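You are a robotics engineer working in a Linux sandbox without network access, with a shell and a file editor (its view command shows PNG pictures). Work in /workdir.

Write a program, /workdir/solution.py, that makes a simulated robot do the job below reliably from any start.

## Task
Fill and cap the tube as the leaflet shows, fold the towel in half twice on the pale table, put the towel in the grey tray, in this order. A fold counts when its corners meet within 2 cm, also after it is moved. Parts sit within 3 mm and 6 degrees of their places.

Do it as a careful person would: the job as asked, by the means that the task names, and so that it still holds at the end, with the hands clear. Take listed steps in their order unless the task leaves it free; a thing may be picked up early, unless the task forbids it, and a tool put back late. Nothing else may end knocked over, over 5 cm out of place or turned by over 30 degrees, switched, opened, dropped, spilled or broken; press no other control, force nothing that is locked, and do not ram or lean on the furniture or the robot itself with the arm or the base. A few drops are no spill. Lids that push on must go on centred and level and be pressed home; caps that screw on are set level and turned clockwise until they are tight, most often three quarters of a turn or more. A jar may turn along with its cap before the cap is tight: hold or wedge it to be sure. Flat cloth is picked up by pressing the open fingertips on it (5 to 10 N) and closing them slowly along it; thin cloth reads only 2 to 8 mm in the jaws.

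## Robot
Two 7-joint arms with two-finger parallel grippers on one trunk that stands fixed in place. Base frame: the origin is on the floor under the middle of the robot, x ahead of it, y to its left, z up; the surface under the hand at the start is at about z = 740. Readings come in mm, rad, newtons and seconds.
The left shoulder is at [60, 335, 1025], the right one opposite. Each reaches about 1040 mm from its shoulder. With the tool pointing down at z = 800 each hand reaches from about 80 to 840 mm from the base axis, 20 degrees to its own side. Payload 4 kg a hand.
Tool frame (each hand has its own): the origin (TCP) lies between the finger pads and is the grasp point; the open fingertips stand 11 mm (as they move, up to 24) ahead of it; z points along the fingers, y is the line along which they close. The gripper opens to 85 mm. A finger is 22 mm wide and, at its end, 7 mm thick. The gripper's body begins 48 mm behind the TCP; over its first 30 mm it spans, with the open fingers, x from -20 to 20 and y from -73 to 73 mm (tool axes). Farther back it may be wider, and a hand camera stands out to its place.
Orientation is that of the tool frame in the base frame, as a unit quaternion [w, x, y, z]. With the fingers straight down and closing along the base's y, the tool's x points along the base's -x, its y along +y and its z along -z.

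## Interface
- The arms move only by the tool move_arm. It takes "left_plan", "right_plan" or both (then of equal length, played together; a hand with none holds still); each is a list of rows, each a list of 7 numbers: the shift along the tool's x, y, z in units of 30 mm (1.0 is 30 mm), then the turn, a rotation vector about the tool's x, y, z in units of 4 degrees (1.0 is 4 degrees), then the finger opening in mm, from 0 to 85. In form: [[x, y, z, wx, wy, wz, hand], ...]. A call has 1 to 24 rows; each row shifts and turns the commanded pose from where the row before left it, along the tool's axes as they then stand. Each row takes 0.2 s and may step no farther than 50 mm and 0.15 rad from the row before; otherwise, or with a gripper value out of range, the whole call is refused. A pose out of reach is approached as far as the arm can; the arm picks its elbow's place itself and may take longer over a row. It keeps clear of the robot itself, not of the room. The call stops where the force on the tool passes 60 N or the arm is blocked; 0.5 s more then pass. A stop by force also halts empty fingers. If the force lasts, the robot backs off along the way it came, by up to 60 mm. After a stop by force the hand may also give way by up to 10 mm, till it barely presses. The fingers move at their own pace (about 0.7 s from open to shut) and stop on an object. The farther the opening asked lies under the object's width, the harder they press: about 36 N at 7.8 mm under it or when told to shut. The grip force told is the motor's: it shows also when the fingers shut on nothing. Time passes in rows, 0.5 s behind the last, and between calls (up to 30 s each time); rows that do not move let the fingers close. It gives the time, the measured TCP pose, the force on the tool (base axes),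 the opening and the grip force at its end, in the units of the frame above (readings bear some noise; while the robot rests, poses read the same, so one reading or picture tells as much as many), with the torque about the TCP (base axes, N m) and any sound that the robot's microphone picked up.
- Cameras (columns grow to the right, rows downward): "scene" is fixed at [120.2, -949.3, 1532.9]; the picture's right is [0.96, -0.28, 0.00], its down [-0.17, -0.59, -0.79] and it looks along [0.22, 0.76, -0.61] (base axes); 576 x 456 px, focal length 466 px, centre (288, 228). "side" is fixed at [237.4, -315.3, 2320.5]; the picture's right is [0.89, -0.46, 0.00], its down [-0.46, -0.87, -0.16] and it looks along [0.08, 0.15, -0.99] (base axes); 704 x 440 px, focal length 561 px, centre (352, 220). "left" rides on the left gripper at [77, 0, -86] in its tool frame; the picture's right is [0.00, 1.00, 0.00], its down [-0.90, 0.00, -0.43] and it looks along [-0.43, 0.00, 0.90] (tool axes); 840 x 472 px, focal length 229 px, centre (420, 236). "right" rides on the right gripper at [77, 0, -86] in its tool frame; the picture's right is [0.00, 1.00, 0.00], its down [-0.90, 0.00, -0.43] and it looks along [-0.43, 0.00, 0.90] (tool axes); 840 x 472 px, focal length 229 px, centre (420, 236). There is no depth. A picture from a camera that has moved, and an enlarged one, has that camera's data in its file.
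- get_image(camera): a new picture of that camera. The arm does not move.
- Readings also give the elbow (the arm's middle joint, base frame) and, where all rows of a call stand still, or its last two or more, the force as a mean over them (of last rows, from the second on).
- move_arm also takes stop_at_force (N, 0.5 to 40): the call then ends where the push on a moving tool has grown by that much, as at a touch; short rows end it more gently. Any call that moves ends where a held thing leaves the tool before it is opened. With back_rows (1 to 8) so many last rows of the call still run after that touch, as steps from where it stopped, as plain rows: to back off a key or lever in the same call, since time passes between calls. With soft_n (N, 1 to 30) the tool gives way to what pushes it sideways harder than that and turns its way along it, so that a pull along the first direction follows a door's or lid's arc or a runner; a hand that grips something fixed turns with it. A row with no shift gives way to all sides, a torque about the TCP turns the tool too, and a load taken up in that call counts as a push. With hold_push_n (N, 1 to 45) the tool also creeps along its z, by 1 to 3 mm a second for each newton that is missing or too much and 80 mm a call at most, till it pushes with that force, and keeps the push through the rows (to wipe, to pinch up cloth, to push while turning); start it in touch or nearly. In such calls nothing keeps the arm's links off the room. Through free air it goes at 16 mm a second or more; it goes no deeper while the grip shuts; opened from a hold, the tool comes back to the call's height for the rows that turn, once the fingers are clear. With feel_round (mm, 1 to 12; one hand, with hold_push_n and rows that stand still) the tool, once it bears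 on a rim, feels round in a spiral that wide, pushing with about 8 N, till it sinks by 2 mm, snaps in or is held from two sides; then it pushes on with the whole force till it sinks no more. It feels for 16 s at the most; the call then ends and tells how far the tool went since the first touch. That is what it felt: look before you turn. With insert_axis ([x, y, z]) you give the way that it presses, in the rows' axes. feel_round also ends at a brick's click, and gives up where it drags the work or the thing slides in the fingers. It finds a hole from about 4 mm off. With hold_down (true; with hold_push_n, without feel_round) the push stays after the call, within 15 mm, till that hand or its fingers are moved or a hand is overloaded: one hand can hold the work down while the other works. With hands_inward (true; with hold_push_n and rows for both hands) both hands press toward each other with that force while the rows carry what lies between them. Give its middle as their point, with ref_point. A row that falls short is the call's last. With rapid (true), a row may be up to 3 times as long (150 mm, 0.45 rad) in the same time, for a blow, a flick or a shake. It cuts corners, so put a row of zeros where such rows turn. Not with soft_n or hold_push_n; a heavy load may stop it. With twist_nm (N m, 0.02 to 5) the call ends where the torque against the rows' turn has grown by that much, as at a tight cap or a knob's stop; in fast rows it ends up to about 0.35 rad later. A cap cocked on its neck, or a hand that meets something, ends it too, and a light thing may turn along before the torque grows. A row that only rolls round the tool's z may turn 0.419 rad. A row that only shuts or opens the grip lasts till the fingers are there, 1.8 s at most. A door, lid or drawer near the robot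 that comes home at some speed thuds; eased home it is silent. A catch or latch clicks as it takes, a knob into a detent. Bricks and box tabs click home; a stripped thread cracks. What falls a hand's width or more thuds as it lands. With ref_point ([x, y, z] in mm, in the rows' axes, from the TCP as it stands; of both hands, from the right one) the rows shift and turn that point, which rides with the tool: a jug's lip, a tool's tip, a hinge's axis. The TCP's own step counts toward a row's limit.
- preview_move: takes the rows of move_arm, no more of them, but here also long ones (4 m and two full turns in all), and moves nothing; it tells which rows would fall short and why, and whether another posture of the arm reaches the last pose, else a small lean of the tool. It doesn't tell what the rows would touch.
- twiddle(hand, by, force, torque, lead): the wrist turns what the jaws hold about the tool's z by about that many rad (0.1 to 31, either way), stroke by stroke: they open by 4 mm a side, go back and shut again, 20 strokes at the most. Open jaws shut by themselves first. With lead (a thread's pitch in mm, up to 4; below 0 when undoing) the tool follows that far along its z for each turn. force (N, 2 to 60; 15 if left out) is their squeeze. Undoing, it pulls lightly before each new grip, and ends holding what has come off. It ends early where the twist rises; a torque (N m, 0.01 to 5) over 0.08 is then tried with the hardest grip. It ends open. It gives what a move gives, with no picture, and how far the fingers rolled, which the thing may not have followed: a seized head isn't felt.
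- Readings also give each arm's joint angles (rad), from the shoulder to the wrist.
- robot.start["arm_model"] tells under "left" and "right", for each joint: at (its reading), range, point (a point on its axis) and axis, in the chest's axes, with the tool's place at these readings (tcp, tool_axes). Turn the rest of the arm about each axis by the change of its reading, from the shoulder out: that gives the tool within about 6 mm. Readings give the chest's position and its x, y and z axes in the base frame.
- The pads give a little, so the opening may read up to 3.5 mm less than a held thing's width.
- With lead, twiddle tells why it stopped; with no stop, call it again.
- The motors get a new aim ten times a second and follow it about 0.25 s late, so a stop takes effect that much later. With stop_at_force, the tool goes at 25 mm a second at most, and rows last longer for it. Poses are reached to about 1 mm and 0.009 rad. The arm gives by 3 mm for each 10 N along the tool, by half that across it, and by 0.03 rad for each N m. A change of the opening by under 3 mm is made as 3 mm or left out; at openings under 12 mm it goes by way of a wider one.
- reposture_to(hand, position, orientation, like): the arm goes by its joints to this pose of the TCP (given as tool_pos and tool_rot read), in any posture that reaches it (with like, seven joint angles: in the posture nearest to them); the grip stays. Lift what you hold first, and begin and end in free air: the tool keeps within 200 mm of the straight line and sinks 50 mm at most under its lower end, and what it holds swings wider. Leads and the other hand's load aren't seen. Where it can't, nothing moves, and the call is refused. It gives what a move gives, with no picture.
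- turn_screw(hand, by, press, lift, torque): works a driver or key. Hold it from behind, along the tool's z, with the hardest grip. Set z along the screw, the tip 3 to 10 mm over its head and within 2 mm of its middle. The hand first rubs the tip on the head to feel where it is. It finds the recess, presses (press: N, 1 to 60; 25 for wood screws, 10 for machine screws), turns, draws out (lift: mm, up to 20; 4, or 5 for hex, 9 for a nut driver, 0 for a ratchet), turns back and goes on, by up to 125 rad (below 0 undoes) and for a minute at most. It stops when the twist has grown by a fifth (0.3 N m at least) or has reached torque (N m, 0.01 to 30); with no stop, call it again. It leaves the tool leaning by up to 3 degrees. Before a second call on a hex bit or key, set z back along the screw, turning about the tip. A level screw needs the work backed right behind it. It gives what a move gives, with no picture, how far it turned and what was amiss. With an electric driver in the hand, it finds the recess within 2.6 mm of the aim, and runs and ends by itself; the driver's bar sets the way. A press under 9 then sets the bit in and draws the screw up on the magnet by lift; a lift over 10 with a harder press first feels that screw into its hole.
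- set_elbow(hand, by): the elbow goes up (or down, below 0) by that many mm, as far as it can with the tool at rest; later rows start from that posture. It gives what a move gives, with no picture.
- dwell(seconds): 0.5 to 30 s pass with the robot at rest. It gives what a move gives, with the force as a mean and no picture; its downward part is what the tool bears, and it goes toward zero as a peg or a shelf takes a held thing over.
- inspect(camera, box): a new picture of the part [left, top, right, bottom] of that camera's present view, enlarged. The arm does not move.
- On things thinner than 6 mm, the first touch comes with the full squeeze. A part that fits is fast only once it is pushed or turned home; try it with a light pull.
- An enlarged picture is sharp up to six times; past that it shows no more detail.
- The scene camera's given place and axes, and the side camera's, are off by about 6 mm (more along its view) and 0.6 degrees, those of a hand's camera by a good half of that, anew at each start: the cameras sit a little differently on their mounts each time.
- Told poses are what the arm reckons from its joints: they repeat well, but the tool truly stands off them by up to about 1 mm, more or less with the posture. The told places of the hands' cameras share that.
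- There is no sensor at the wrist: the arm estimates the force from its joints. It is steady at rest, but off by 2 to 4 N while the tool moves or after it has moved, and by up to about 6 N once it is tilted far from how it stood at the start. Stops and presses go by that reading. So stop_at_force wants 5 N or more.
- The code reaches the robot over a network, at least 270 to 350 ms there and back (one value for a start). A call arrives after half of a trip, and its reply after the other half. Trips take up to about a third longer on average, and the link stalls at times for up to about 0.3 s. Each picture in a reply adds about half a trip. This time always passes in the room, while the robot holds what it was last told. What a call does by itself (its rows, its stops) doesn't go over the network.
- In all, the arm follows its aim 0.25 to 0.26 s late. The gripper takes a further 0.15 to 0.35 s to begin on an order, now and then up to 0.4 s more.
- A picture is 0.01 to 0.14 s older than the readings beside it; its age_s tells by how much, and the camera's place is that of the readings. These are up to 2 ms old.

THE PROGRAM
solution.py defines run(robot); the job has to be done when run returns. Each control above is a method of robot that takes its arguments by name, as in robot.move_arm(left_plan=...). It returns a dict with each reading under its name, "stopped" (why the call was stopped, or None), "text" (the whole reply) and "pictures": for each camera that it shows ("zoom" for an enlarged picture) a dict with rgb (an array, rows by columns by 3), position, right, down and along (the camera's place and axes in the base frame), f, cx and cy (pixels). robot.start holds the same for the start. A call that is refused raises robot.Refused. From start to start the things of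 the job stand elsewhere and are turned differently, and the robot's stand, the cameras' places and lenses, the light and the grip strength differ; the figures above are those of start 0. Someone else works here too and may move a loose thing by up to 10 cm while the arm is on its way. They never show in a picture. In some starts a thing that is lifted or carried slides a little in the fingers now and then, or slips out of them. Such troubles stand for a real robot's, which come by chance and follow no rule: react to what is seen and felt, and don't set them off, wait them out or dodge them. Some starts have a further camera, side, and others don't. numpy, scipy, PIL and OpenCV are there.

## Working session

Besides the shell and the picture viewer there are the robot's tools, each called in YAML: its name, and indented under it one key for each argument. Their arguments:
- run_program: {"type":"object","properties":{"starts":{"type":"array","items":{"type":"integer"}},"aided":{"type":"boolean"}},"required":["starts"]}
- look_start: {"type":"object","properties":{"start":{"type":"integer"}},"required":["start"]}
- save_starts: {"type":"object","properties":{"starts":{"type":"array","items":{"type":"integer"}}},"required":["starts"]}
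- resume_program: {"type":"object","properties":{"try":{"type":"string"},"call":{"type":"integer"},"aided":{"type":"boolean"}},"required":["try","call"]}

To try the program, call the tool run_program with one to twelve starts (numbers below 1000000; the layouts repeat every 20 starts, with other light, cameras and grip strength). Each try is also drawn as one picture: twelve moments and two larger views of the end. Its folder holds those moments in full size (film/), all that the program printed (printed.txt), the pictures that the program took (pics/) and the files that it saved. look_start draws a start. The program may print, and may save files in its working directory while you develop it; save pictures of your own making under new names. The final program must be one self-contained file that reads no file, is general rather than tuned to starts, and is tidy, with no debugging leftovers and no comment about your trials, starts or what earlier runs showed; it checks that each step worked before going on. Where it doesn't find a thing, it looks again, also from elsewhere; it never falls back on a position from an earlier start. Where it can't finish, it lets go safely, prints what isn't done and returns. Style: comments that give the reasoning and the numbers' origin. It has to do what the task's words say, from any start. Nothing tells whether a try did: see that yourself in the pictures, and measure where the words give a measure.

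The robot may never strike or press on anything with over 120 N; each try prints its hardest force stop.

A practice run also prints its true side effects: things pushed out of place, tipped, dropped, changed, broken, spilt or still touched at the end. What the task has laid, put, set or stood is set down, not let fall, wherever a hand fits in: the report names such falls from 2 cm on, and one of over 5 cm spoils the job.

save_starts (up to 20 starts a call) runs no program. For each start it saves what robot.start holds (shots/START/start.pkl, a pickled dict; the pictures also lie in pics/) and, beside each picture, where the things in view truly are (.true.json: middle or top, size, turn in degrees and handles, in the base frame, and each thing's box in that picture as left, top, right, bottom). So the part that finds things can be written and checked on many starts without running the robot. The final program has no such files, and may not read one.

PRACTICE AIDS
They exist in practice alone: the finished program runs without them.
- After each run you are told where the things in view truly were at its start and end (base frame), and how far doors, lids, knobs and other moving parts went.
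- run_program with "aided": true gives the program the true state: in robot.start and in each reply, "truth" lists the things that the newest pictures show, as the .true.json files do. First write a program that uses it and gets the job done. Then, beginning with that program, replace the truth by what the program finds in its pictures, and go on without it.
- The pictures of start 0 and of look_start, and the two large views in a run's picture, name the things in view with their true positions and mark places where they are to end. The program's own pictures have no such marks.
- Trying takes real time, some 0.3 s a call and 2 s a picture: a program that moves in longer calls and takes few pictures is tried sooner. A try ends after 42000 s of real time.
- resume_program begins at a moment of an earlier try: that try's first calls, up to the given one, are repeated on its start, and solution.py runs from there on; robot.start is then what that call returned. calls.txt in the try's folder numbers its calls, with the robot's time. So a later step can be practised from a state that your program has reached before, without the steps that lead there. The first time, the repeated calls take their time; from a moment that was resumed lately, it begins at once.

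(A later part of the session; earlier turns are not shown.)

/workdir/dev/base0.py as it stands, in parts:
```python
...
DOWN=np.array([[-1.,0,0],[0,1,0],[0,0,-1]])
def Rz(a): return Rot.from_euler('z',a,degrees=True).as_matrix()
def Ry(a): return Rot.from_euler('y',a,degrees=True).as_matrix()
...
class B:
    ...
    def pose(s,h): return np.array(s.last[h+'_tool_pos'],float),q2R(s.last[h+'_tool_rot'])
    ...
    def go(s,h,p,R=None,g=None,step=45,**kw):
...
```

```bash
cd /workdir; ls -R runs/002_start0 | head -60; cat runs/002_start0/calls.txt | cut -c1-300; head -c 3500 runs/002_start0/printed.txt
```

```text
runs/002_start0:
calls.txt
film
film.png
pics
printed.txt
solution.py

runs/002_start0/film:
00_0s.png
01_0s.png
02_0s.png
03_5s.png
04_5s.png
05_5s.png
06_5s.png
07_5s.png
08_5s.png
09_9s.png
10_9s.png
11_9s.png

runs/002_start0/pics:
000_left.json
000_left.png
000_right.json
000_right.png
000_scene.json
000_scene.png
000_side.json
000_side.png
002_zoom.json
002_zoom.png
003_zoom.json
003_zoom.png
004_zoom.json
004_zoom.png
006_left.json
006_left.png
008_zoom.json
008_zoom.png
009_zoom.json
009_zoom.png
011_zoom.json
011_zoom.png
1 1.6 s move_arm
2 1.9 s inspect
3 2.4 s inspect
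4 3.0 s inspect
5 4.9 s move_arm
6 5.3 s get_image
7 5.8 s inspect
8 6.3 s inspect
9 8.3 s move_arm
10 8.7 s inspect
time_s: 1.6
left_tool_pos: [422.5, 182.3, 1111.5]
left_tool_rot: [0.001, 0.001, 1.0, 0.003]
left_force: [0.2, 0.3, 0.5]
left_ft_torque: [-0.03, 0.01, -0.11]
left_grip_width: 85.2
left_gripper_force: 0.1
left_joint angles: [0.012, 0.218, -0.485, 1.428, 0.106, 1.522, 2.651]
left_elbow: [148.0, 335.0, 1436.0]
right_tool_pos: [450.4, -179.2, 1079.8]
right_tool_rot: [0.216, -0.001, 0.976, 0.0]
right_force: [-1.0, 0.3, -1.0]
right_ft_torque: [-0.19, -0.2, 0.15]
right_grip_width: 85.2
right_gripper_force: 0.1
right_joint angles: [-0.291, 0.021, -0.817, 1.831, 0.284, 0.93, 2.492]
right_elbow: [62.1, -338.0, 1446.0]
right joints allow a turn about the tool's z of: [5.585, -0.524]
chest position: [-0.0, 0.0, 1024.9]
chest axes: [[1.0, 0.0, 0.0], [0.0, 1.0, 0.0], [0.0, 0.0, 1.0]]
dict_keys(['stopped', 'text', 'time_s', 'left_tool_pos', 'left_tool_rot', 'left_force', 'left_ft_torque', 'left_grip_width', 'left_gripper_force', 'left_joint angles', 'left_elbow', 'right_tool_pos', 'right_tool_rot', 'right_force', 'right_ft_torque', 'right_grip_width', 'right_gripper_force', 'right_joint angles', 'right_elbow', "right joints allow a turn about the tool's z of", 'chest position', 'chest axes', 'truth', 'pictures']) dict_keys([]) 4.72307562828064
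2.15 times; it has an f, cx and cy of its own dict_keys(['stopped', 'text', '2.15 times; it has an f, cx and cy of its own', 'truth', 'pictures']) {'position': array([ 344.8, -179.5, 1125.4]), 'right': array([-4.e-04,  1.e+00, -2.e-04]), 'down': array([6.364e-01, 5.000e-04, 7.713e-01]), 'along': array([ 7.713e-01,  2.000e-04, -6.364e-01]), 'f': 490.9, 'cx': 420.0, 'cy': 377.6, 'age_s': 0.09, 'rgb': (472, 840, 3)}
taken dict_keys(['stopped', 'text', 'taken', 'truth', 'pictures'])
[{'name': 'clear tube', 'centre': [503.0, 201.0, 837.0], 'size': [75.0, 75.0, 179.0], 'yaw': -99.0, 'tilt': 0, 'foot_top_z': [748.0, 927.0]}, {'name': 'practice shuttle', 'centre': [294.0, 255.0, 790.0], 'size': [63.0, 60.0, 85.0], 'yaw': 95.0, 'tilt': 0, 'foot_top_z': [748.0, 833.0]}, {'name': 'practice shuttle', 'centre': [372.0, 285.0, 790.0], 'size': [63.0, 60.0, 85.0], 'yaw': -165.0, 'tilt': 0, 'foot_top_z': [748.0, 833.0]}, {'name': 'practice shuttle', 'centre': [462.0, 306.0, 790.0], 'size': [63.0, 60.0, 85.0], 'yaw': -138.0, 'tilt': 0, 'foot_top_z': [748.0, 833.0]}, {'name': 'practice shuttle', 'centre': [403.0, 163.0, 790.0], 'size': [63.0, 60.0, 85.0], 'yaw': 95.0, 'tilt': 0, 'foot_top_z': [748.0, 833.0]}, {'name': 'pull cap', 'centre': [299.0, 153.0, 761.0], 'size': [82.0, 82.0, 27.0], 'yaw': 95.0, 'tilt': 0, 'foot_top_z': [748.0, 775.0]}, {'name': 'towel', 'centre': [338.0, -124.0, 761.0], 'corners': [[274.0, -55.0, 752.0], [237.0, -187.0, 753.0], [440.0, -260.0, 754.0], [388.0, -33.0, 751.0]], 'top_z': 800.0, 'own_corners': [[247.0, -118.0, 743.0], [323.0, -68.0, 743.0], [306.0, -39.0, 774.0], [440.0, -260.0, 754.0]], 'lies_open': 0.25}, {'name': 'pale table', 'top': [615.0, -125.0, 740.0], 'size': [1330.0, 830.0], 'yaw': -90.0}, {'name': 'grey tray', 'top': [419.0, -487.0, 744.0], 'size':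 [200.0, 310.0], 'yaw': 91.0}, {'name': 'shuttle board', 'centre': [398.0, 213.0, 746.0], 'size': [190.0, 310.0, 12.0], 'yaw': -85.0, 'tilt': 0, 'foot_top_z': [740.0, 752.0]}, {'name': 'tube leaflet', 'centre': [743.0, -179.0, 873.0], 'size': [420.0, 193.0, 265.0], 'yaw': -89.0, 'tilt': 0, 'foot_top_z': [740.0, 1005.0]}]
[{'name': 'clear tube', 'centre': [503.0, 201.0, 837.0], 'size': [75.0, 75.0, 179.0], 'yaw': -99.0, 'tilt': 0, 'foot_top_z
```

```bash
cd /workdir; cat > dev/mont.py <<'EOF'
import sys
from PIL import Image, ImageDraw
# usage: mont.py out cols scale files...
out,cols,scale=sys.argv[1],int(sys.argv[2]),float(sys.argv[3]); fs=sys.argv[4:]
ims=[]
for f in fs:
    rot=f.endswith('@'); f=f.rstrip('@')
    im=Image.open(f).convert('RGB')
    if rot: im=im.rotate(180)
    im=im.resize((int(im.width*scale),int(im.height*scale)),Image.LANCZOS)
    ImageDraw.Draw(im).text((4,4),'/'.join(f.split('/')[-3:]).replace('/pics','').replace('.png',''),fill=(255,0,255),font_size=13); ims.append(im)
w=max(i.width for i in ims);h=max(i.height for i in ims)
M=Image.new('RGB',(w*cols,h*((len(ims)+cols-1)//cols)))
for j,im in enumerate(ims): M.paste(im,((j%cols)*w,(j//cols)*h))
M.save(out)
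EOF
P=runs/002_start0/pics; python3 dev/mont.py view/a.png 2 1 $P/002_zoom.png@ $P/003_zoom.png $P/004_zoom.png $P/006_left.png $P/008_zoom.png $P/009_zoom.png $P/011_zoom.png
```

```text
(no output)
```

View /workdir/view/a.png

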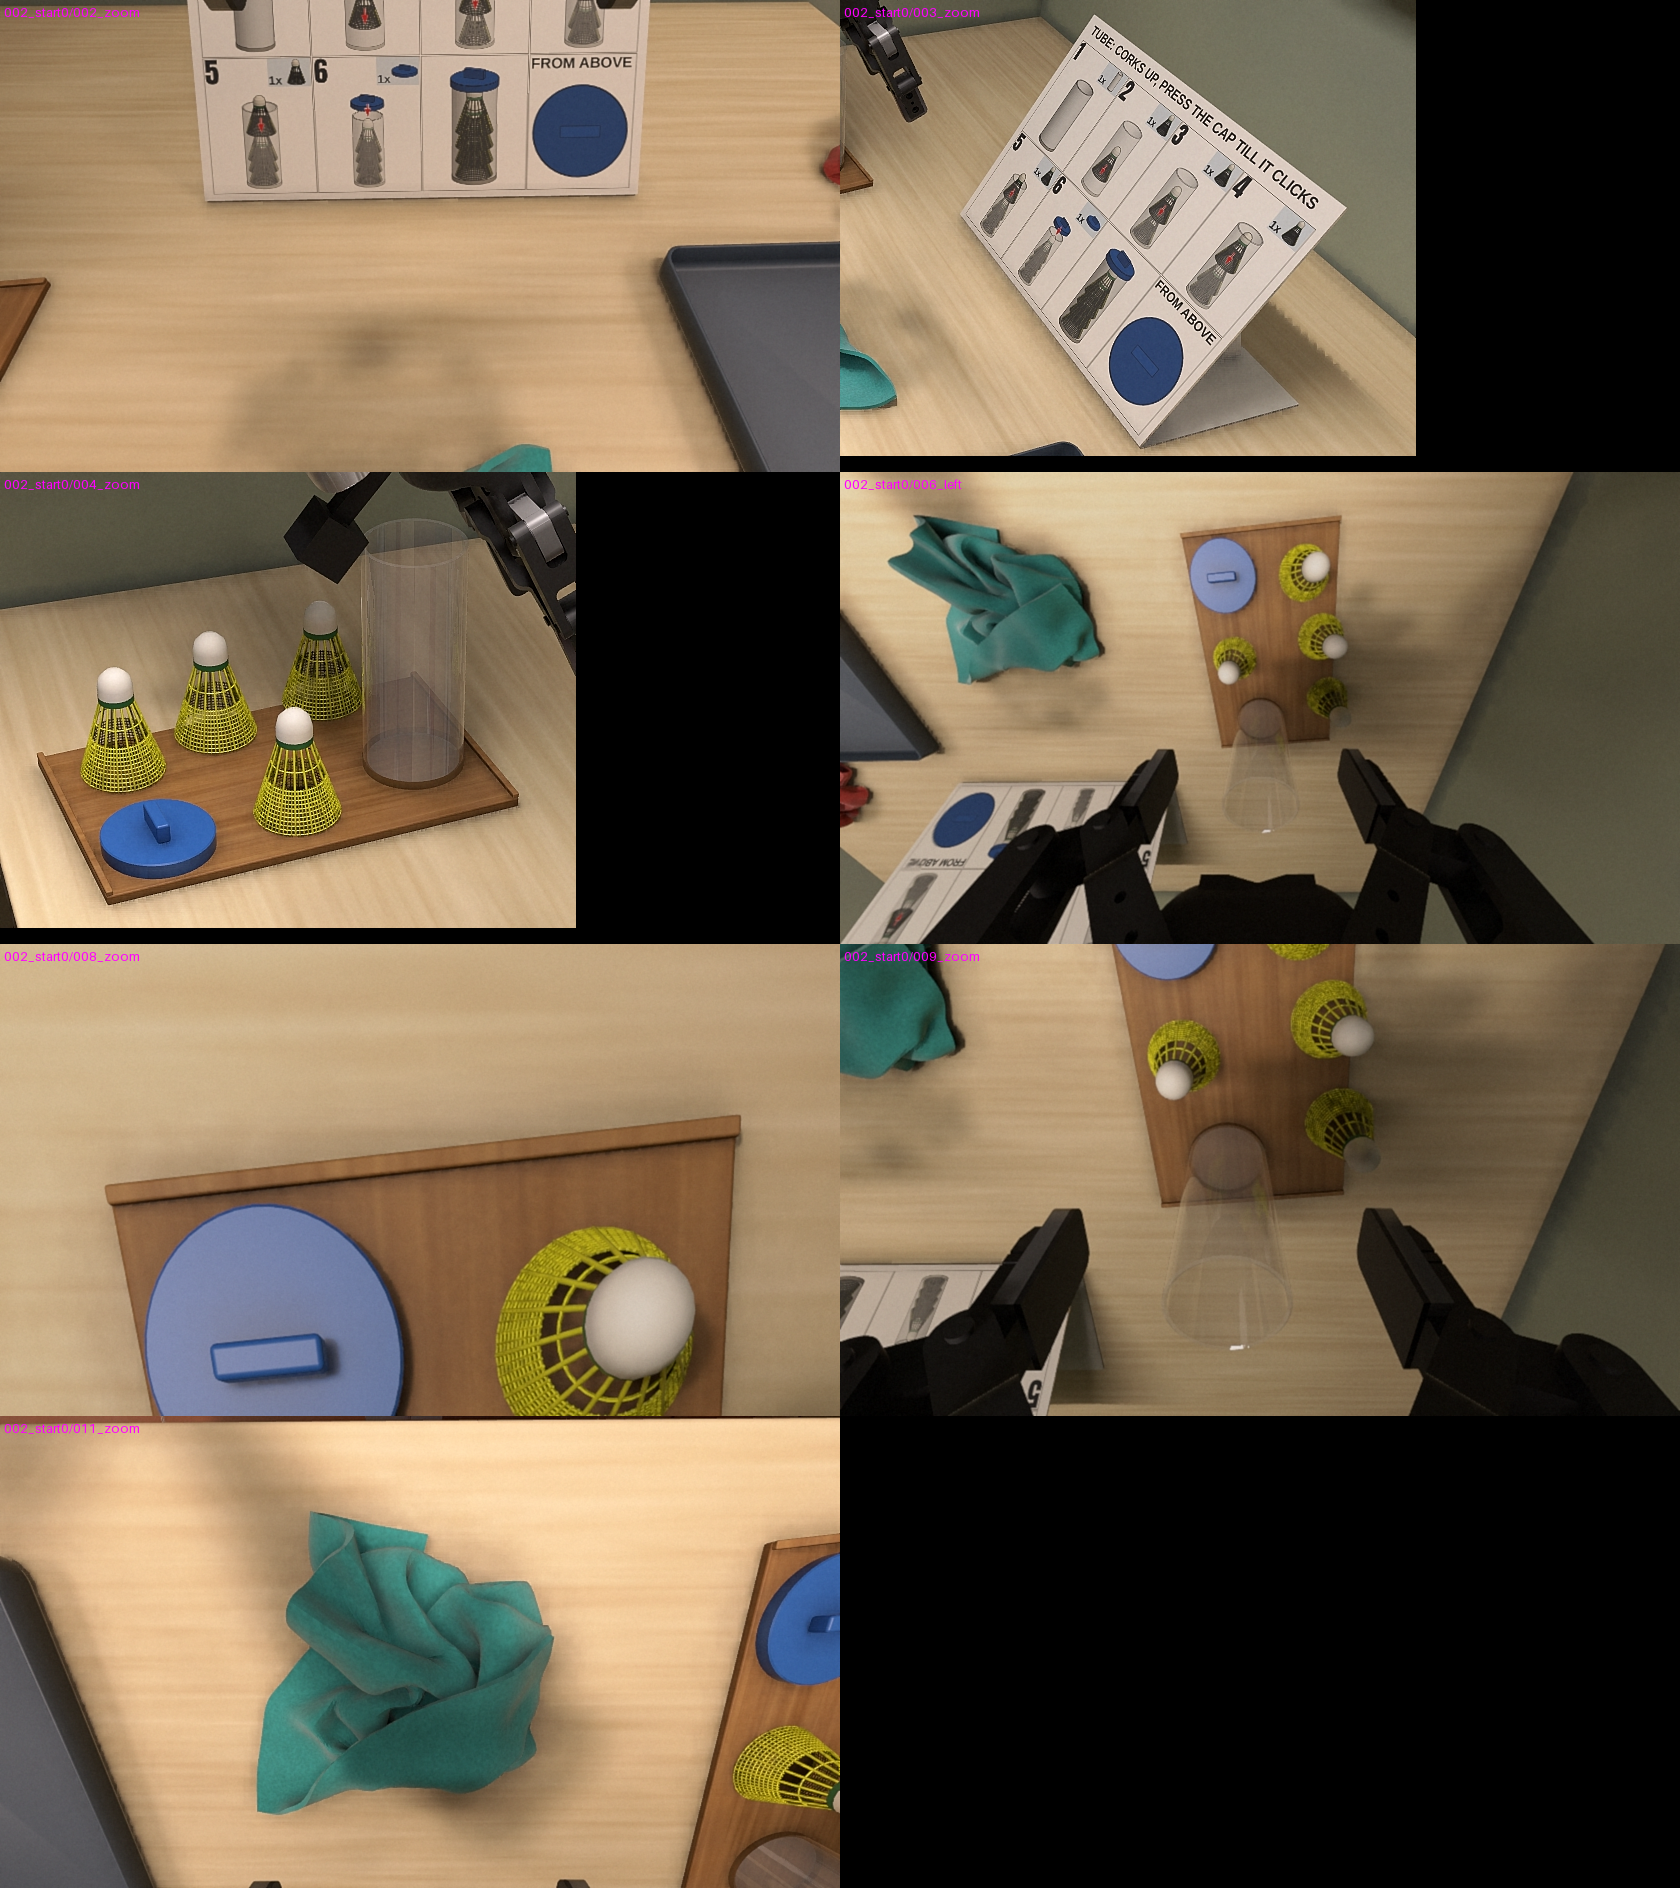

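```bash
cd /workdir; cat >> dev/base0.py <<'EOF'
    def go2(s,pl,Rl,pr,Rr,gl=None,gr=None,step=45,**kw):
        if gl is not None:s.g['left']=gl
        if gr is not None:s.g['right']=gr
        P={};n=1
        for h,p,R in(('left',pl,Rl),('right',pr,Rr)):
            p0,R0=s.pose(h)
            p=p0 if p is None else np.array(p,float); R=R0 if R is None else R
            P[h]=(p0,R0,p,R)
            n=int(max(n,np.ceil(np.linalg.norm(p-p0)/step),np.ceil(Rot.from_matrix(R0.T@R).magnitude()/0.14)))
        rows={h:s.rows(*P[h],s.g[h],n) for h in P}
        for k in range(0,n,24):
            s.last=s.r.move_arm(left_plan=rows['left'][k:k+24],right_plan=rows['right'][k:k+24],**kw)
            if s.last['stopped']: print('stopped',s.last['stopped']); break
        return s.last
    def grip(s,h,gs,**kw):
        s.g[h]=gs[-1]
        s.last=s.r.move_arm(**{h+'_plan':[[0,0,0,0,0,0,float(g)] for g in gs]},**kw)
        return s.last
    def thing(s,name):
        return [t for t in s.last['truth'] if t['name']==name]
    def rep(s,tag,h=None):
        t=s.thing('towel')
        t=t[0] if t else {}
        print(tag,'t=%.1f'%s.last['time_s'],'wall %.0f'%(time.time()-T0),[[int(x) for x in c] for c in t.get('own_corners',[])],t.get('lies_open'),s.last['stopped'])
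        for hh in ([h] if h else ['left','right']):
            print('     ',hh,s.last[hh+'_tool_pos'],'F',s.last[hh+'_force'],'w',s.last[hh+'_grip_width'],s.last[hh+'_gripper_force'])
T0=time.time()
def yawR(a): return Rz(a)@DOWN
EOF
cat dev/base0.py - > solution.py <<'EOF'
def run(robot):
    b=B(robot)
    t=b.thing('towel')[0]; c=np.array(t['own_corners'][3]); m=np.array(t['centre'])
    u=(m-c)[:2]; u/=np.linalg.norm(u)
    p=c[:2]+u*25
    # closing across the bisector
    ang=np.degrees(np.arctan2(-u[1],-u[0]))
    print('ang',ang)
    R=yawR(ang)
    b.go('right',[*p,830],R,g=45); b.rep('above','right')
    robot.get_image(camera='right')
    b.go('right',[*p,780],R)
    b.go('right',[*p,745],R,step=4,stop_at_force=6); b.rep('touch','right')
    robot.get_image(camera='right')
    r=b.grip('right',[45,40,35,30,25,20,15,10,5,0,0,0],hold_push_n=7); b.rep('pinch','right'); print(r['text'][-400:])
    robot.get_image(camera='right')
    b.go('right',[*p,830],R,step=20); b.rep('lift','right')
    robot.get_image(camera='right')
    b.go('right',[420,-140,1000],R); b.rep('lift','right')
    b.go2([350,250,1100],Rz(-90)@Ry(-50)@DOWN,[420,-140,1230],yawR(0)); b.rep('lift')
    robot.get_image(camera='right');robot.get_image(camera='left');robot.get_image(camera='scene')
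    b.last=robot.dwell(seconds=2); b.rep('hang')
EOF
```

```text
(no output)
```

run_program:
  starts: [0]
  aided: true

```text
start 0: the program ran to its end; ended at 29 s after 15 calls; force stops 0; side effects: court towel is still touched; picture: runs/003_start0/film.png
truly, at the start (base frame, mm): clear tube middle [503.0, 201.0, 837.0], turned -99.0 degrees; practice shuttle middle [294.0, 255.0, 790.0], turned 95.0 degrees; practice shuttle middle [372.0, 285.0, 790.0], turned -165.0 degrees; practice shuttle middle [462.0, 306.0, 790.0], turned -138.0 degrees; practice shuttle middle [403.0, 163.0, 790.0], turned 95.0 degrees; pull cap middle [299.0, 153.0, 761.0], turned 95.0 degrees; towel middle [338.0, -124.0, 761.0], its own corners [[247.0, -118.0, 743.0], [323.0, -68.0, 743.0], [306.0, -39.0, 774.0], [440.0, -260.0, 754.0]], 25% lying open; pale table top [615.0, -125.0, 740.0], turned -90.0 degrees; grey tray top [419.0, -487.0, 744.0], turned 91.0 degrees; shuttle board middle [398.0, 213.0, 746.0], turned -85.0 degrees; tube leaflet middle [743.0, -179.0, 873.0], turned -89.0 degrees
truly, at the end (base frame, mm): clear tube middle [503.0, 201.0, 837.0], turned -99.0 degrees; practice shuttle middle [294.0, 255.0, 790.0], turned 95.0 degrees; practice shuttle middle [372.0, 285.0, 790.0], turned -165.0 degrees; practice shuttle middle [462.0, 306.0, 790.0], turned -138.0 degrees; practice shuttle middle [403.0, 163.0, 790.0], turned 95.0 degrees; pull cap middle [299.0, 153.0, 761.0], turned 95.0 degrees; towel middle [365.0, -116.0, 855.0], its own corners [[242.0, -132.0, 743.0], [324.0, -68.0, 743.0], [358.0, -128.0, 874.0], [442.0, -154.0, 1074.0]], 21% lying open; pale table top [615.0, -125.0, 740.0], turned -90.0 degrees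; grey tray top [419.0, -487.0, 744.0], turned 91.0 degrees; shuttle board middle [398.0, 213.0, 746.0], turned -85.0 degrees; tube leaflet middle [743.0, -179.0, 873.0], turned -89.0 degrees
ang -53.13010235415599
above t=2.2 wall 6 [[247, -118, 743], [323, -68, 743], [306, -39, 774], [440, -260, 754]] 0.25 None
      right [424.8, -240.7, 829.4] F [-1.1, -0.8, -0.9] w 45.2 0.1
stopped stopped in row 7 (right hand): the force on the tool changed by as much as was asked; the commanded pose now lies on the row's line, as far along as the tool got
touch t=6.2 wall 23 [[247, -118, 743], [323, -68, 743], [306, -39, 774], [438, -262, 752]] 0.25 stopped in row 7 (right hand): the force on the tool changed by as much as was asked; the commanded pose now lies on the row's line, as far along as the tool got
      right [425.6, -239.5, 765.4] F [-1.3, 0.1, 2.5] w 45.6 1.0
pinch t=15.6 wall 124 [[247, -118, 743], [323, -68, 743], [306, -38, 774], [443, -260, 755]] 0.24 None
      right [425.3, -239.8, 767.0] F [-0.8, -0.1, 7.8] w 4.8 5.5
ight_mean force: [-1.22, -0.31, 7.22]
right_ft_torque: [-0.31, 0.05, -0.12]
right_grip_width: 4.8
right_gripper_force: 5.5
right_joint angles: [0.0, 0.667, -0.332, 2.084, 0.469, 0.459, 1.522]
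right_elbow: [319.0, -336.1, 1357.0]
right joints allow a turn about the tool's z of: [6.109, -2.269]
chest position: [-0.1, 0.0, 1024.9]
chest axes: [[1.0, 0.0, 0.0001], [0.0, 1.0, 0.0], [-0.0001, 0.0, 1.0]]
lift t=17.7 wall 149 [[247, -118, 743], [323, -68, 743], [307, -39, 775], [441, -261, 812]] 0.25 None
      right [425.1, -239.5, 827.9] F [-1.9, -0.6, -0.9] w 4.4 4.4
lift t=20.3 wall 175 [[246, -118, 743], [324, -68, 743], [349, -122, 792], [436, -161, 985]] 0.23 None
      right [420.3, -139.8, 1000.3] F [-1.0, -1.8, -0.4] w 4.4 4.0
stopped stopped in row 7 (left hand): the arm was blocked (upper arm on something outside); the commanded pose is now the measured one
lift t=24.2 wall 213 [[242, -132, 743], [324, -68, 743], [358, -128, 874], [442, -154, 1074]] 0.21 stopped in row 7 (left hand): the arm was blocked (upper arm on something outside); the commanded pose is now the measured one
      left [393.1, 196.4, 1106.4] F [0.4, -0.5, -0.1] w 85.2 0.0
      right [418.9, -139.0, 1090.4] F [-1.5, -0.4, -0.3] w 4.4 4.5
hang t=28.6 wall 251 [[242, -132, 743], [324, -68, 743], [358, -128, 874], [442, -154, 1074]] 0.21 None
      left [393.0, 196.4, 1106.4] F [0.3, -0.5, -0.2] w 85.2 0.1
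      right [418.9, -139.0, 1090.4] F [-1.5, -0.2, -0.4] w 4.4 3.8
```

View /workdir/runs/003_start0/film.png

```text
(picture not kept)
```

```bash
cd /workdir; P=runs/003_start0/pics; ls $P | grep png; python3 dev/mont.py view/a.png 2 0.9 $(ls $P/*.png | grep -v 000_)
```

```text
000_left.png
000_right.png
000_scene.png
000_side.png
002_right.png
006_right.png
009_right.png
011_right.png
015_right.png
016_left.png
017_scene.png
```

View /workdir/view/a.png

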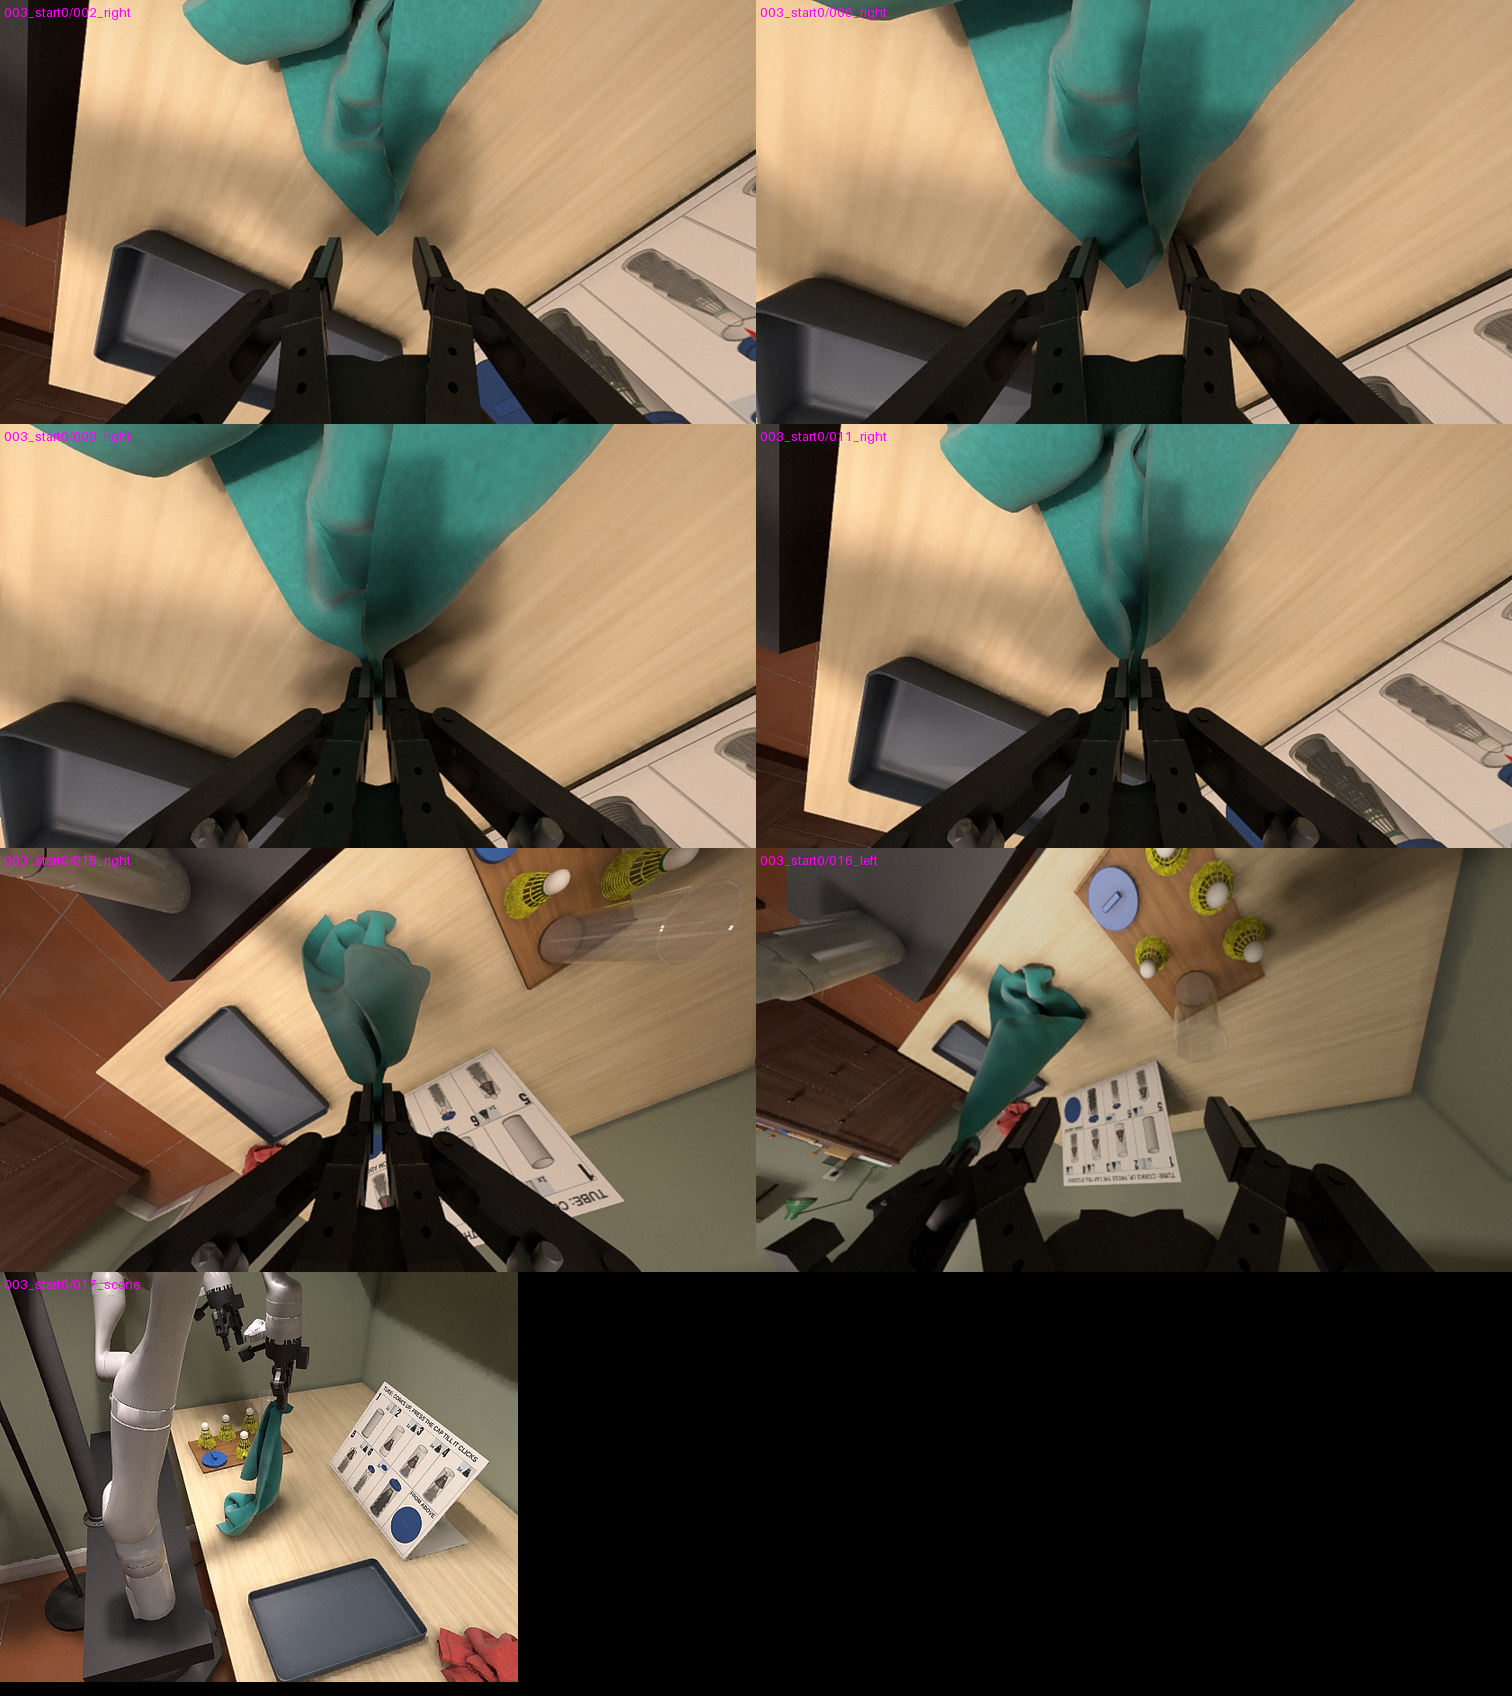

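```bash
cd /workdir; which gcc g++ cc clang; python3 -c "import numba" ; python3 -c "import torch"; python3 -c "import sklearn"; python3 -c "import skimage"; python3 -c "import matplotlib"; python3 -c "import cv2,scipy,numpy;print(cv2.__version__,scipy.__version__,numpy.__version__)"
cat dev/base0.py - > solution.py <<'EOF'
def run(robot):
    b=B(robot)
    def j(tag): print(tag,'t',b.last['time_s'],'wall %.0f'%(time.time()-T0),'L',b.last['left_elbow'],b.last['left_joint angles'],'R',b.last['right_elbow'],b.last['right_joint angles'])
    print(time.strftime('%X'))
    j('start')
    b.go('left',[420,190,1110],Rz(-25)@Ry(-15)@DOWN); j('a')
    b.go('left',[400,196,1106],Rz(-42)@Ry(-23)@DOWN); j('b')
    # right hand looks at the left shoulder
    z=np.array([-0.15,0.9,-0.3]); z/=np.linalg.norm(z)
    x=np.array([0,0,1.])-z[2]*z; x/=np.linalg.norm(x)
    R=np.column_stack([x,np.cross(z,x),z])
    b.go('right',[560,-100,1150],R); j('c')
    robot.get_image(camera='right')
    print(time.strftime('%X'))
EOF
```

```text
4.12.0 1.16.1 2.3.5
which: no gcc in (/usr/local/sbin:/usr/local/bin:/usr/sbin:/usr/bin:/sbin:/bin)
which: no g++ in (/usr/local/sbin:/usr/local/bin:/usr/sbin:/usr/bin:/sbin:/bin)
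which: no cc in (/usr/local/sbin:/usr/local/bin:/usr/sbin:/usr/bin:/sbin:/bin)
which: no clang in (/usr/local/sbin:/usr/local/bin:/usr/sbin:/usr/bin:/sbin:/bin)
Traceback (most recent call last):
  File "<string>", line 1, in <module>
    import numba
ModuleNotFoundError: No module named 'numba'
Traceback (most recent call last):
  File "<string>", line 1, in <module>
    import torch
ModuleNotFoundError: No module named 'torch'
Traceback (most recent call last):
  File "<string>", line 1, in <module>
    import sklearn
ModuleNotFoundError: No module named 'sklearn'
Traceback (most recent call last):
  File "<string>", line 1, in <module>
    import skimage
ModuleNotFoundError: No module named 'skimage'
Traceback (most recent call last):
  File "<string>", line 1, in <module>
    import matplotlib
ModuleNotFoundError: No module named 'matplotlib'
```

run_program:
  starts: [0,1,5,8]

```text
start 0: the program ran to its end; ended at 10 s after 4 calls; force stops 0; side effects: none; picture: runs/004_start0/film.png
truly, at the start (base frame, mm): clear tube middle [503.0, 201.0, 837.0], turned -99.0 degrees; practice shuttle middle [294.0, 255.0, 790.0], turned 95.0 degrees; practice shuttle middle [372.0, 285.0, 790.0], turned -165.0 degrees; practice shuttle middle [462.0, 306.0, 790.0], turned -138.0 degrees; practice shuttle middle [403.0, 163.0, 790.0], turned 95.0 degrees; pull cap middle [299.0, 153.0, 761.0], turned 95.0 degrees; towel middle [338.0, -124.0, 761.0], its own corners [[247.0, -118.0, 743.0], [323.0, -68.0, 743.0], [306.0, -39.0, 774.0], [440.0, -260.0, 754.0]], 25% lying open; pale table top [615.0, -125.0, 740.0], turned -90.0 degrees; grey tray top [419.0, -487.0, 744.0], turned 91.0 degrees; shuttle board middle [398.0, 213.0, 746.0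], turned -85.0 degrees; tube leaflet middle [743.0, -179.0, 873.0], turned -89.0 degrees
truly, at the end (base frame, mm): clear tube middle [503.0, 201.0, 837.0], turned -99.0 degrees; practice shuttle middle [294.0, 255.0, 790.0], turned 95.0 degrees; practice shuttle middle [372.0, 285.0, 790.0], turned -165.0 degrees; practice shuttle middle [462.0, 306.0, 790.0], turned -138.0 degrees; practice shuttle middle [403.0, 163.0, 790.0], turned 95.0 degrees; pull cap middle [299.0, 153.0, 761.0], turned 95.0 degrees; towel middle [338.0, -124.0, 761.0], its own corners [[247.0, -118.0, 743.0], [323.0, -68.0, 743.0], [306.0, -39.0, 774.0], [440.0, -260.0, 754.0]], 25% lying open; pale table top [615.0, -125.0, 740.0], turned -90.0 degrees; grey tray top [419.0, -487.0, 744.0], turned 91.0 degrees; shuttle board middle [398.0, 213.0, 746.0], turned -85.0 degrees; tube leaflet middle [743.0, -179.0, 873.0], turned -89.0 degrees
00:12:50
start t 0.0 wall 0 L [148.0, 335.0, 1436.0] [0.012, 0.218, -0.485, 1.428, 0.106, 1.52, 2.651] R [162.2, -360.9, 1432.2] [-0.229, 0.265, -0.822, 1.4, 0.194, 1.559, 2.564]
a t 3.8 wall 9 L [217.9, 510.0, 1371.0] [-0.789, 0.618, -1.92, 1.677, 0.747, 1.475, 2.445] R [162.2, -360.9, 1432.2] [-0.229, 0.267, -0.822, 1.4, 0.194, 1.559, 2.564]
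stopped stopped in row 2 (left hand): the arm was blocked (upper arm on something outside); the commanded pose is now the measured one
b t 5.7 wall 15 L [194.0, 503.0, 1385.0] [-0.85, 0.56, -1.895, 1.693, 0.682, 1.408, 2.55] R [162.2, -360.9, 1432.2] [-0.229, 0.267, -0.822, 1.4, 0.194, 1.559, 2.564]
c t 9.2 wall 24 L [194.0, 504.0, 1384.2] [-0.85, 0.562, -1.897, 1.695, 0.682, 1.408, 2.55] R [317.0, -471.0, 1327.0] [-0.478, 0.782, -0.744, 1.25, -0.768, 1.412, 1.805]
00:13:16

start 1: the program ran to its end; ended at 10 s after 4 calls; force stops 0; side effects: none; picture: runs/004_start1/film.png
truly, at the start (base frame, mm): clear tube middle [470.0, 105.0, 835.0], turned -22.0 degrees; practice shuttle middle [287.0, 327.0, 790.0], turned -119.0 degrees; practice shuttle middle [401.0, 281.0, 790.0], turned 83.0 degrees; practice shuttle middle [497.0, 331.0, 787.0], turned -146.0 degrees; practice shuttle middle [388.0, 180.0, 790.0], turned 83.0 degrees; pull cap middle [285.0, 192.0, 761.0], turned 83.0 degrees; towel middle [370.0, -163.0, 762.0], its own corners [[273.0, -147.0, 744.0], [350.0, -103.0, 744.0], [354.0, -79.0, 764.0], [448.0, -313.0, 751.0]], 27% lying open; pale table top [615.0, -125.0, 740.0], turned -90.0 degrees; grey tray top [384.0, -503.0, 744.0], turned 90.0 degrees; shuttle board middle [394.0, 230.0, 746.0], turned -97.0 degrees
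truly, at the end (base frame, mm): clear tube middle [470.0, 105.0, 835.0], turned -22.0 degrees; practice shuttle middle [287.0, 327.0, 790.0], turned -119.0 degrees; practice shuttle middle [401.0, 281.0, 790.0], turned 83.0 degrees; practice shuttle middle [497.0, 331.0, 787.0], turned -146.0 degrees; practice shuttle middle [388.0, 180.0, 790.0], turned 83.0 degrees; pull cap middle [285.0, 192.0, 761.0], turned 83.0 degrees; towel middle [370.0, -163.0, 762.0], its own corners [[273.0, -147.0, 744.0], [350.0, -103.0, 744.0], [354.0, -79.0, 764.0], [448.0, -313.0, 751.0]], 27% lying open; pale table top [615.0, -125.0, 740.0], turned -90.0 degrees; grey tray top [384.0, -503.0, 744.0], turned 90.0 degrees; shuttle board middle [394.0, 230.0, 746.0], turned -97.0 degrees; tube leaflet middle [743.0, -94.0, 873.0], turned -75.0 degrees
00:12:54
start t 0.0 wall 0 L [125.0, 300.9, 1440.0] [0.496, 0.173, -0.192, 1.321, 0.031, 1.651, 2.457] R [175.0, -425.9, 1417.9] [-0.623, 0.377, -1.374, 1.447, 0.37, 1.613, 2.423]
a t 4.4 wall 12 L [194.1, 499.0, 1387.0] [-0.838, 0.552, -1.869, 1.677, 0.674, 1.415, 2.529] R [175.0, -425.9, 1417.9] [-0.623, 0.377, -1.374, 1.447, 0.37, 1.613, 2.423]
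stopped stopped in row 3 (left hand): the arm was blocked (upper arm on something outside); the commanded pose is now the measured one
b t 5.7 wall 16 L [191.9, 513.0, 1380.1] [-0.883, 0.579, -1.941, 1.723, 0.698, 1.391, 2.571] R [175.0, -425.9, 1417.9] [-0.623, 0.377, -1.374, 1.447, 0.37, 1.613, 2.423]
c t 9.2 wall 28 L [191.9, 513.0, 1380.1] [-0.883, 0.579, -1.941, 1.723, 0.7, 1.391, 2.571] R [328.9, -527.9, 1280.8] [-0.607, 0.93, -1.145, 1.244, -0.447, 1.272, 1.6]
00:13:24

start 5: the program ran to its end; ended at 9 s after 4 calls; force stops 0; side effects: none; picture: runs/004_start5/film.png
truly, at the start (base frame, mm): clear tube middle [523.0, 196.0, 837.0], turned -106.0 degrees; practice shuttle middle [350.0, 375.0, 790.0], turned -2.0 degrees; practice shuttle middle [462.0, 328.0, 790.0], turned -123.0 degrees; practice shuttle middle [556.0, 314.0, 790.0], turned 68.0 degrees; practice shuttle middle [423.0, 225.0, 790.0], turned 74.0 degrees; pull cap middle [323.0, 253.0, 761.0], turned 74.0 degrees; towel middle [419.0, -36.0, 762.0], its own corners [[333.0, -16.0, 743.0], [412.0, 19.0, 744.0], [398.0, 51.0, 772.0], [492.0, -188.0, 754.0]], 26% lying open; pale table top [665.0, -75.0, 740.0], turned -90.0 degrees; grey tray top [440.0, -438.0, 744.0], turned 97.0 degrees; shuttle board middle [437.0, 273.0, 746.0], turned -106.0 degrees
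truly, at the end (base frame, mm): clear tube middle [523.0, 196.0, 837.0], turned -106.0 degrees; practice shuttle middle [350.0, 375.0, 790.0], turned -2.0 degrees; practice shuttle middle [462.0, 328.0, 790.0], turned -123.0 degrees; practice shuttle middle [556.0, 314.0, 790.0], turned 68.0 degrees; practice shuttle middle [423.0, 225.0, 790.0], turned 74.0 degrees; pull cap middle [323.0, 253.0, 761.0], turned 74.0 degrees; towel middle [419.0, -36.0, 762.0], its own corners [[333.0, -16.0, 743.0], [412.0, 19.0, 744.0], [398.0, 51.0, 772.0], [492.0, -188.0, 754.0]], 26% lying open; pale table top [665.0, -75.0, 740.0], turned -90.0 degrees; grey tray top [440.0, -438.0, 744.0], turned 97.0 degrees; shuttle board middle [437.0, 273.0, 746.0], turned -106.0 degrees; tube leaflet middle [844.0, -48.0, 873.0], turned -89.0 degrees
00:12:51
start t 0.0 wall 0 L [116.9, 340.0, 1442.0] [-0.075, 0.145, -0.469, 1.37, 0.066, 1.642, 2.758] R [110.0, -301.0, 1441.9] [0.616, 0.138, -0.014, 1.396, 0.003, 1.607, 2.51]
a t 2.8 wall 7 L [80.1, 383.1, 1442.0] [-1.004, 0.148, -1.504, 1.67, 0.173, 1.208, 3.054] R [110.0, -301.0, 1441.9] [0.618, 0.138, -0.014, 1.396, 0.002, 1.607, 2.51]
b t 4.6 wall 12 L [97.1, 509.1, 1404.0] [-1.288, 0.463, -2.026, 1.843, 0.438, 1.114, 3.067] R [110.0, -301.0, 1441.9] [0.618, 0.138, -0.014, 1.396, 0.003, 1.607, 2.51]
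c t 8.2 wall 22 L [97.1, 509.1, 1404.0] [-1.286, 0.461, -2.025, 1.841, 0.438, 1.114, 3.067] R [318.0, -347.0, 1356.9] [-0.044, 0.66, 0.126, 1.274, -1.232, 1.759, 2.023]
00:13:16

start 8: the program ran to its end; ended at 7 s after 4 calls; force stops 0; side effects: none; picture: runs/004_start8/film.png
truly, at the start (base frame, mm): clear tube middle [563.0, 223.0, 837.0], turned -89.0 degrees; practice shuttle middle [357.0, 321.0, 790.0], turned 91.0 degrees; practice shuttle middle [457.0, 323.0, 790.0], turned 91.0 degrees; practice shuttle middle [556.0, 364.0, 790.0], turned 9.0 degrees; practice shuttle middle [464.0, 182.0, 790.0], turned 164.0 degrees; pull cap middle [355.0, 219.0, 761.0], turned 91.0 degrees; towel middle [429.0, -22.0, 761.0], its own corners [[334.0, -24.0, 743.0], [400.0, 33.0, 744.0], [399.0, 66.0, 747.0], [550.0, -137.0, 758.0]], 27% lying open; pale table top [665.0, -75.0, 740.0], turned -90.0 degrees; grey tray top [424.0, -439.0, 744.0], turned 94.0 degrees; shuttle board middle [458.0, 271.0, 746.0], turned -89.0 degrees; tube leaflet middle [774.0, -102.0, 873.0], turned -103.0 degrees
truly, at the end (base frame, mm): clear tube middle [563.0, 223.0, 837.0], turned -89.0 degrees; practice shuttle middle [357.0, 321.0, 790.0], turned 91.0 degrees; practice shuttle middle [457.0, 323.0, 790.0], turned 91.0 degrees; practice shuttle middle [556.0, 364.0, 790.0], turned 9.0 degrees; practice shuttle middle [464.0, 182.0, 790.0], turned 164.0 degrees; pull cap middle [355.0, 219.0, 761.0], turned 91.0 degrees; towel middle [429.0, -22.0, 761.0], its own corners [[334.0, -24.0, 743.0], [400.0, 33.0, 744.0], [399.0, 66.0, 747.0], [550.0, -137.0, 758.0]], 27% lying open; pale table top [665.0, -75.0, 740.0], turned -90.0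 degrees; grey tray top [424.0, -439.0, 744.0], turned 94.0 degrees; shuttle board middle [458.0, 271.0, 746.0], turned -89.0 degrees; tube leaflet middle [774.0, -102.0, 873.0], turned -103.0 degrees
00:12:51
start t 0.0 wall 0 L [196.1, 475.1, 1396.0] [-0.764, 0.506, -1.342, 1.525, 0.492, 1.501, 2.559] R [208.1, -330.9, 1419.1] [0.042, 0.368, -0.66, 1.403, 0.223, 1.445, 2.443]
a t 1.6 wall 4 L [135.0, 456.1, 1419.0] [-0.946, 0.37, -1.737, 1.677, 0.471, 1.29, 2.744] R [208.1, -330.9, 1419.1] [0.042, 0.368, -0.66, 1.403, 0.223, 1.445, 2.443]
b t 3.0 wall 8 L [167.1, 557.9, 1361.9] [-1.073, 0.653, -2.093, 1.843, 0.691, 1.265, 2.779] R [208.1, -330.9, 1419.1] [0.042, 0.368, -0.661, 1.403, 0.223, 1.445, 2.443]
c t 6.4 wall 18 L [168.1, 556.9, 1361.8] [-1.07, 0.653, -2.091, 1.84, 0.689, 1.269, 2.782] R [315.1, -457.0, 1335.1] [-0.438, 0.752, -0.651, 1.251, -0.827, 1.447, 1.834]
00:13:12
```

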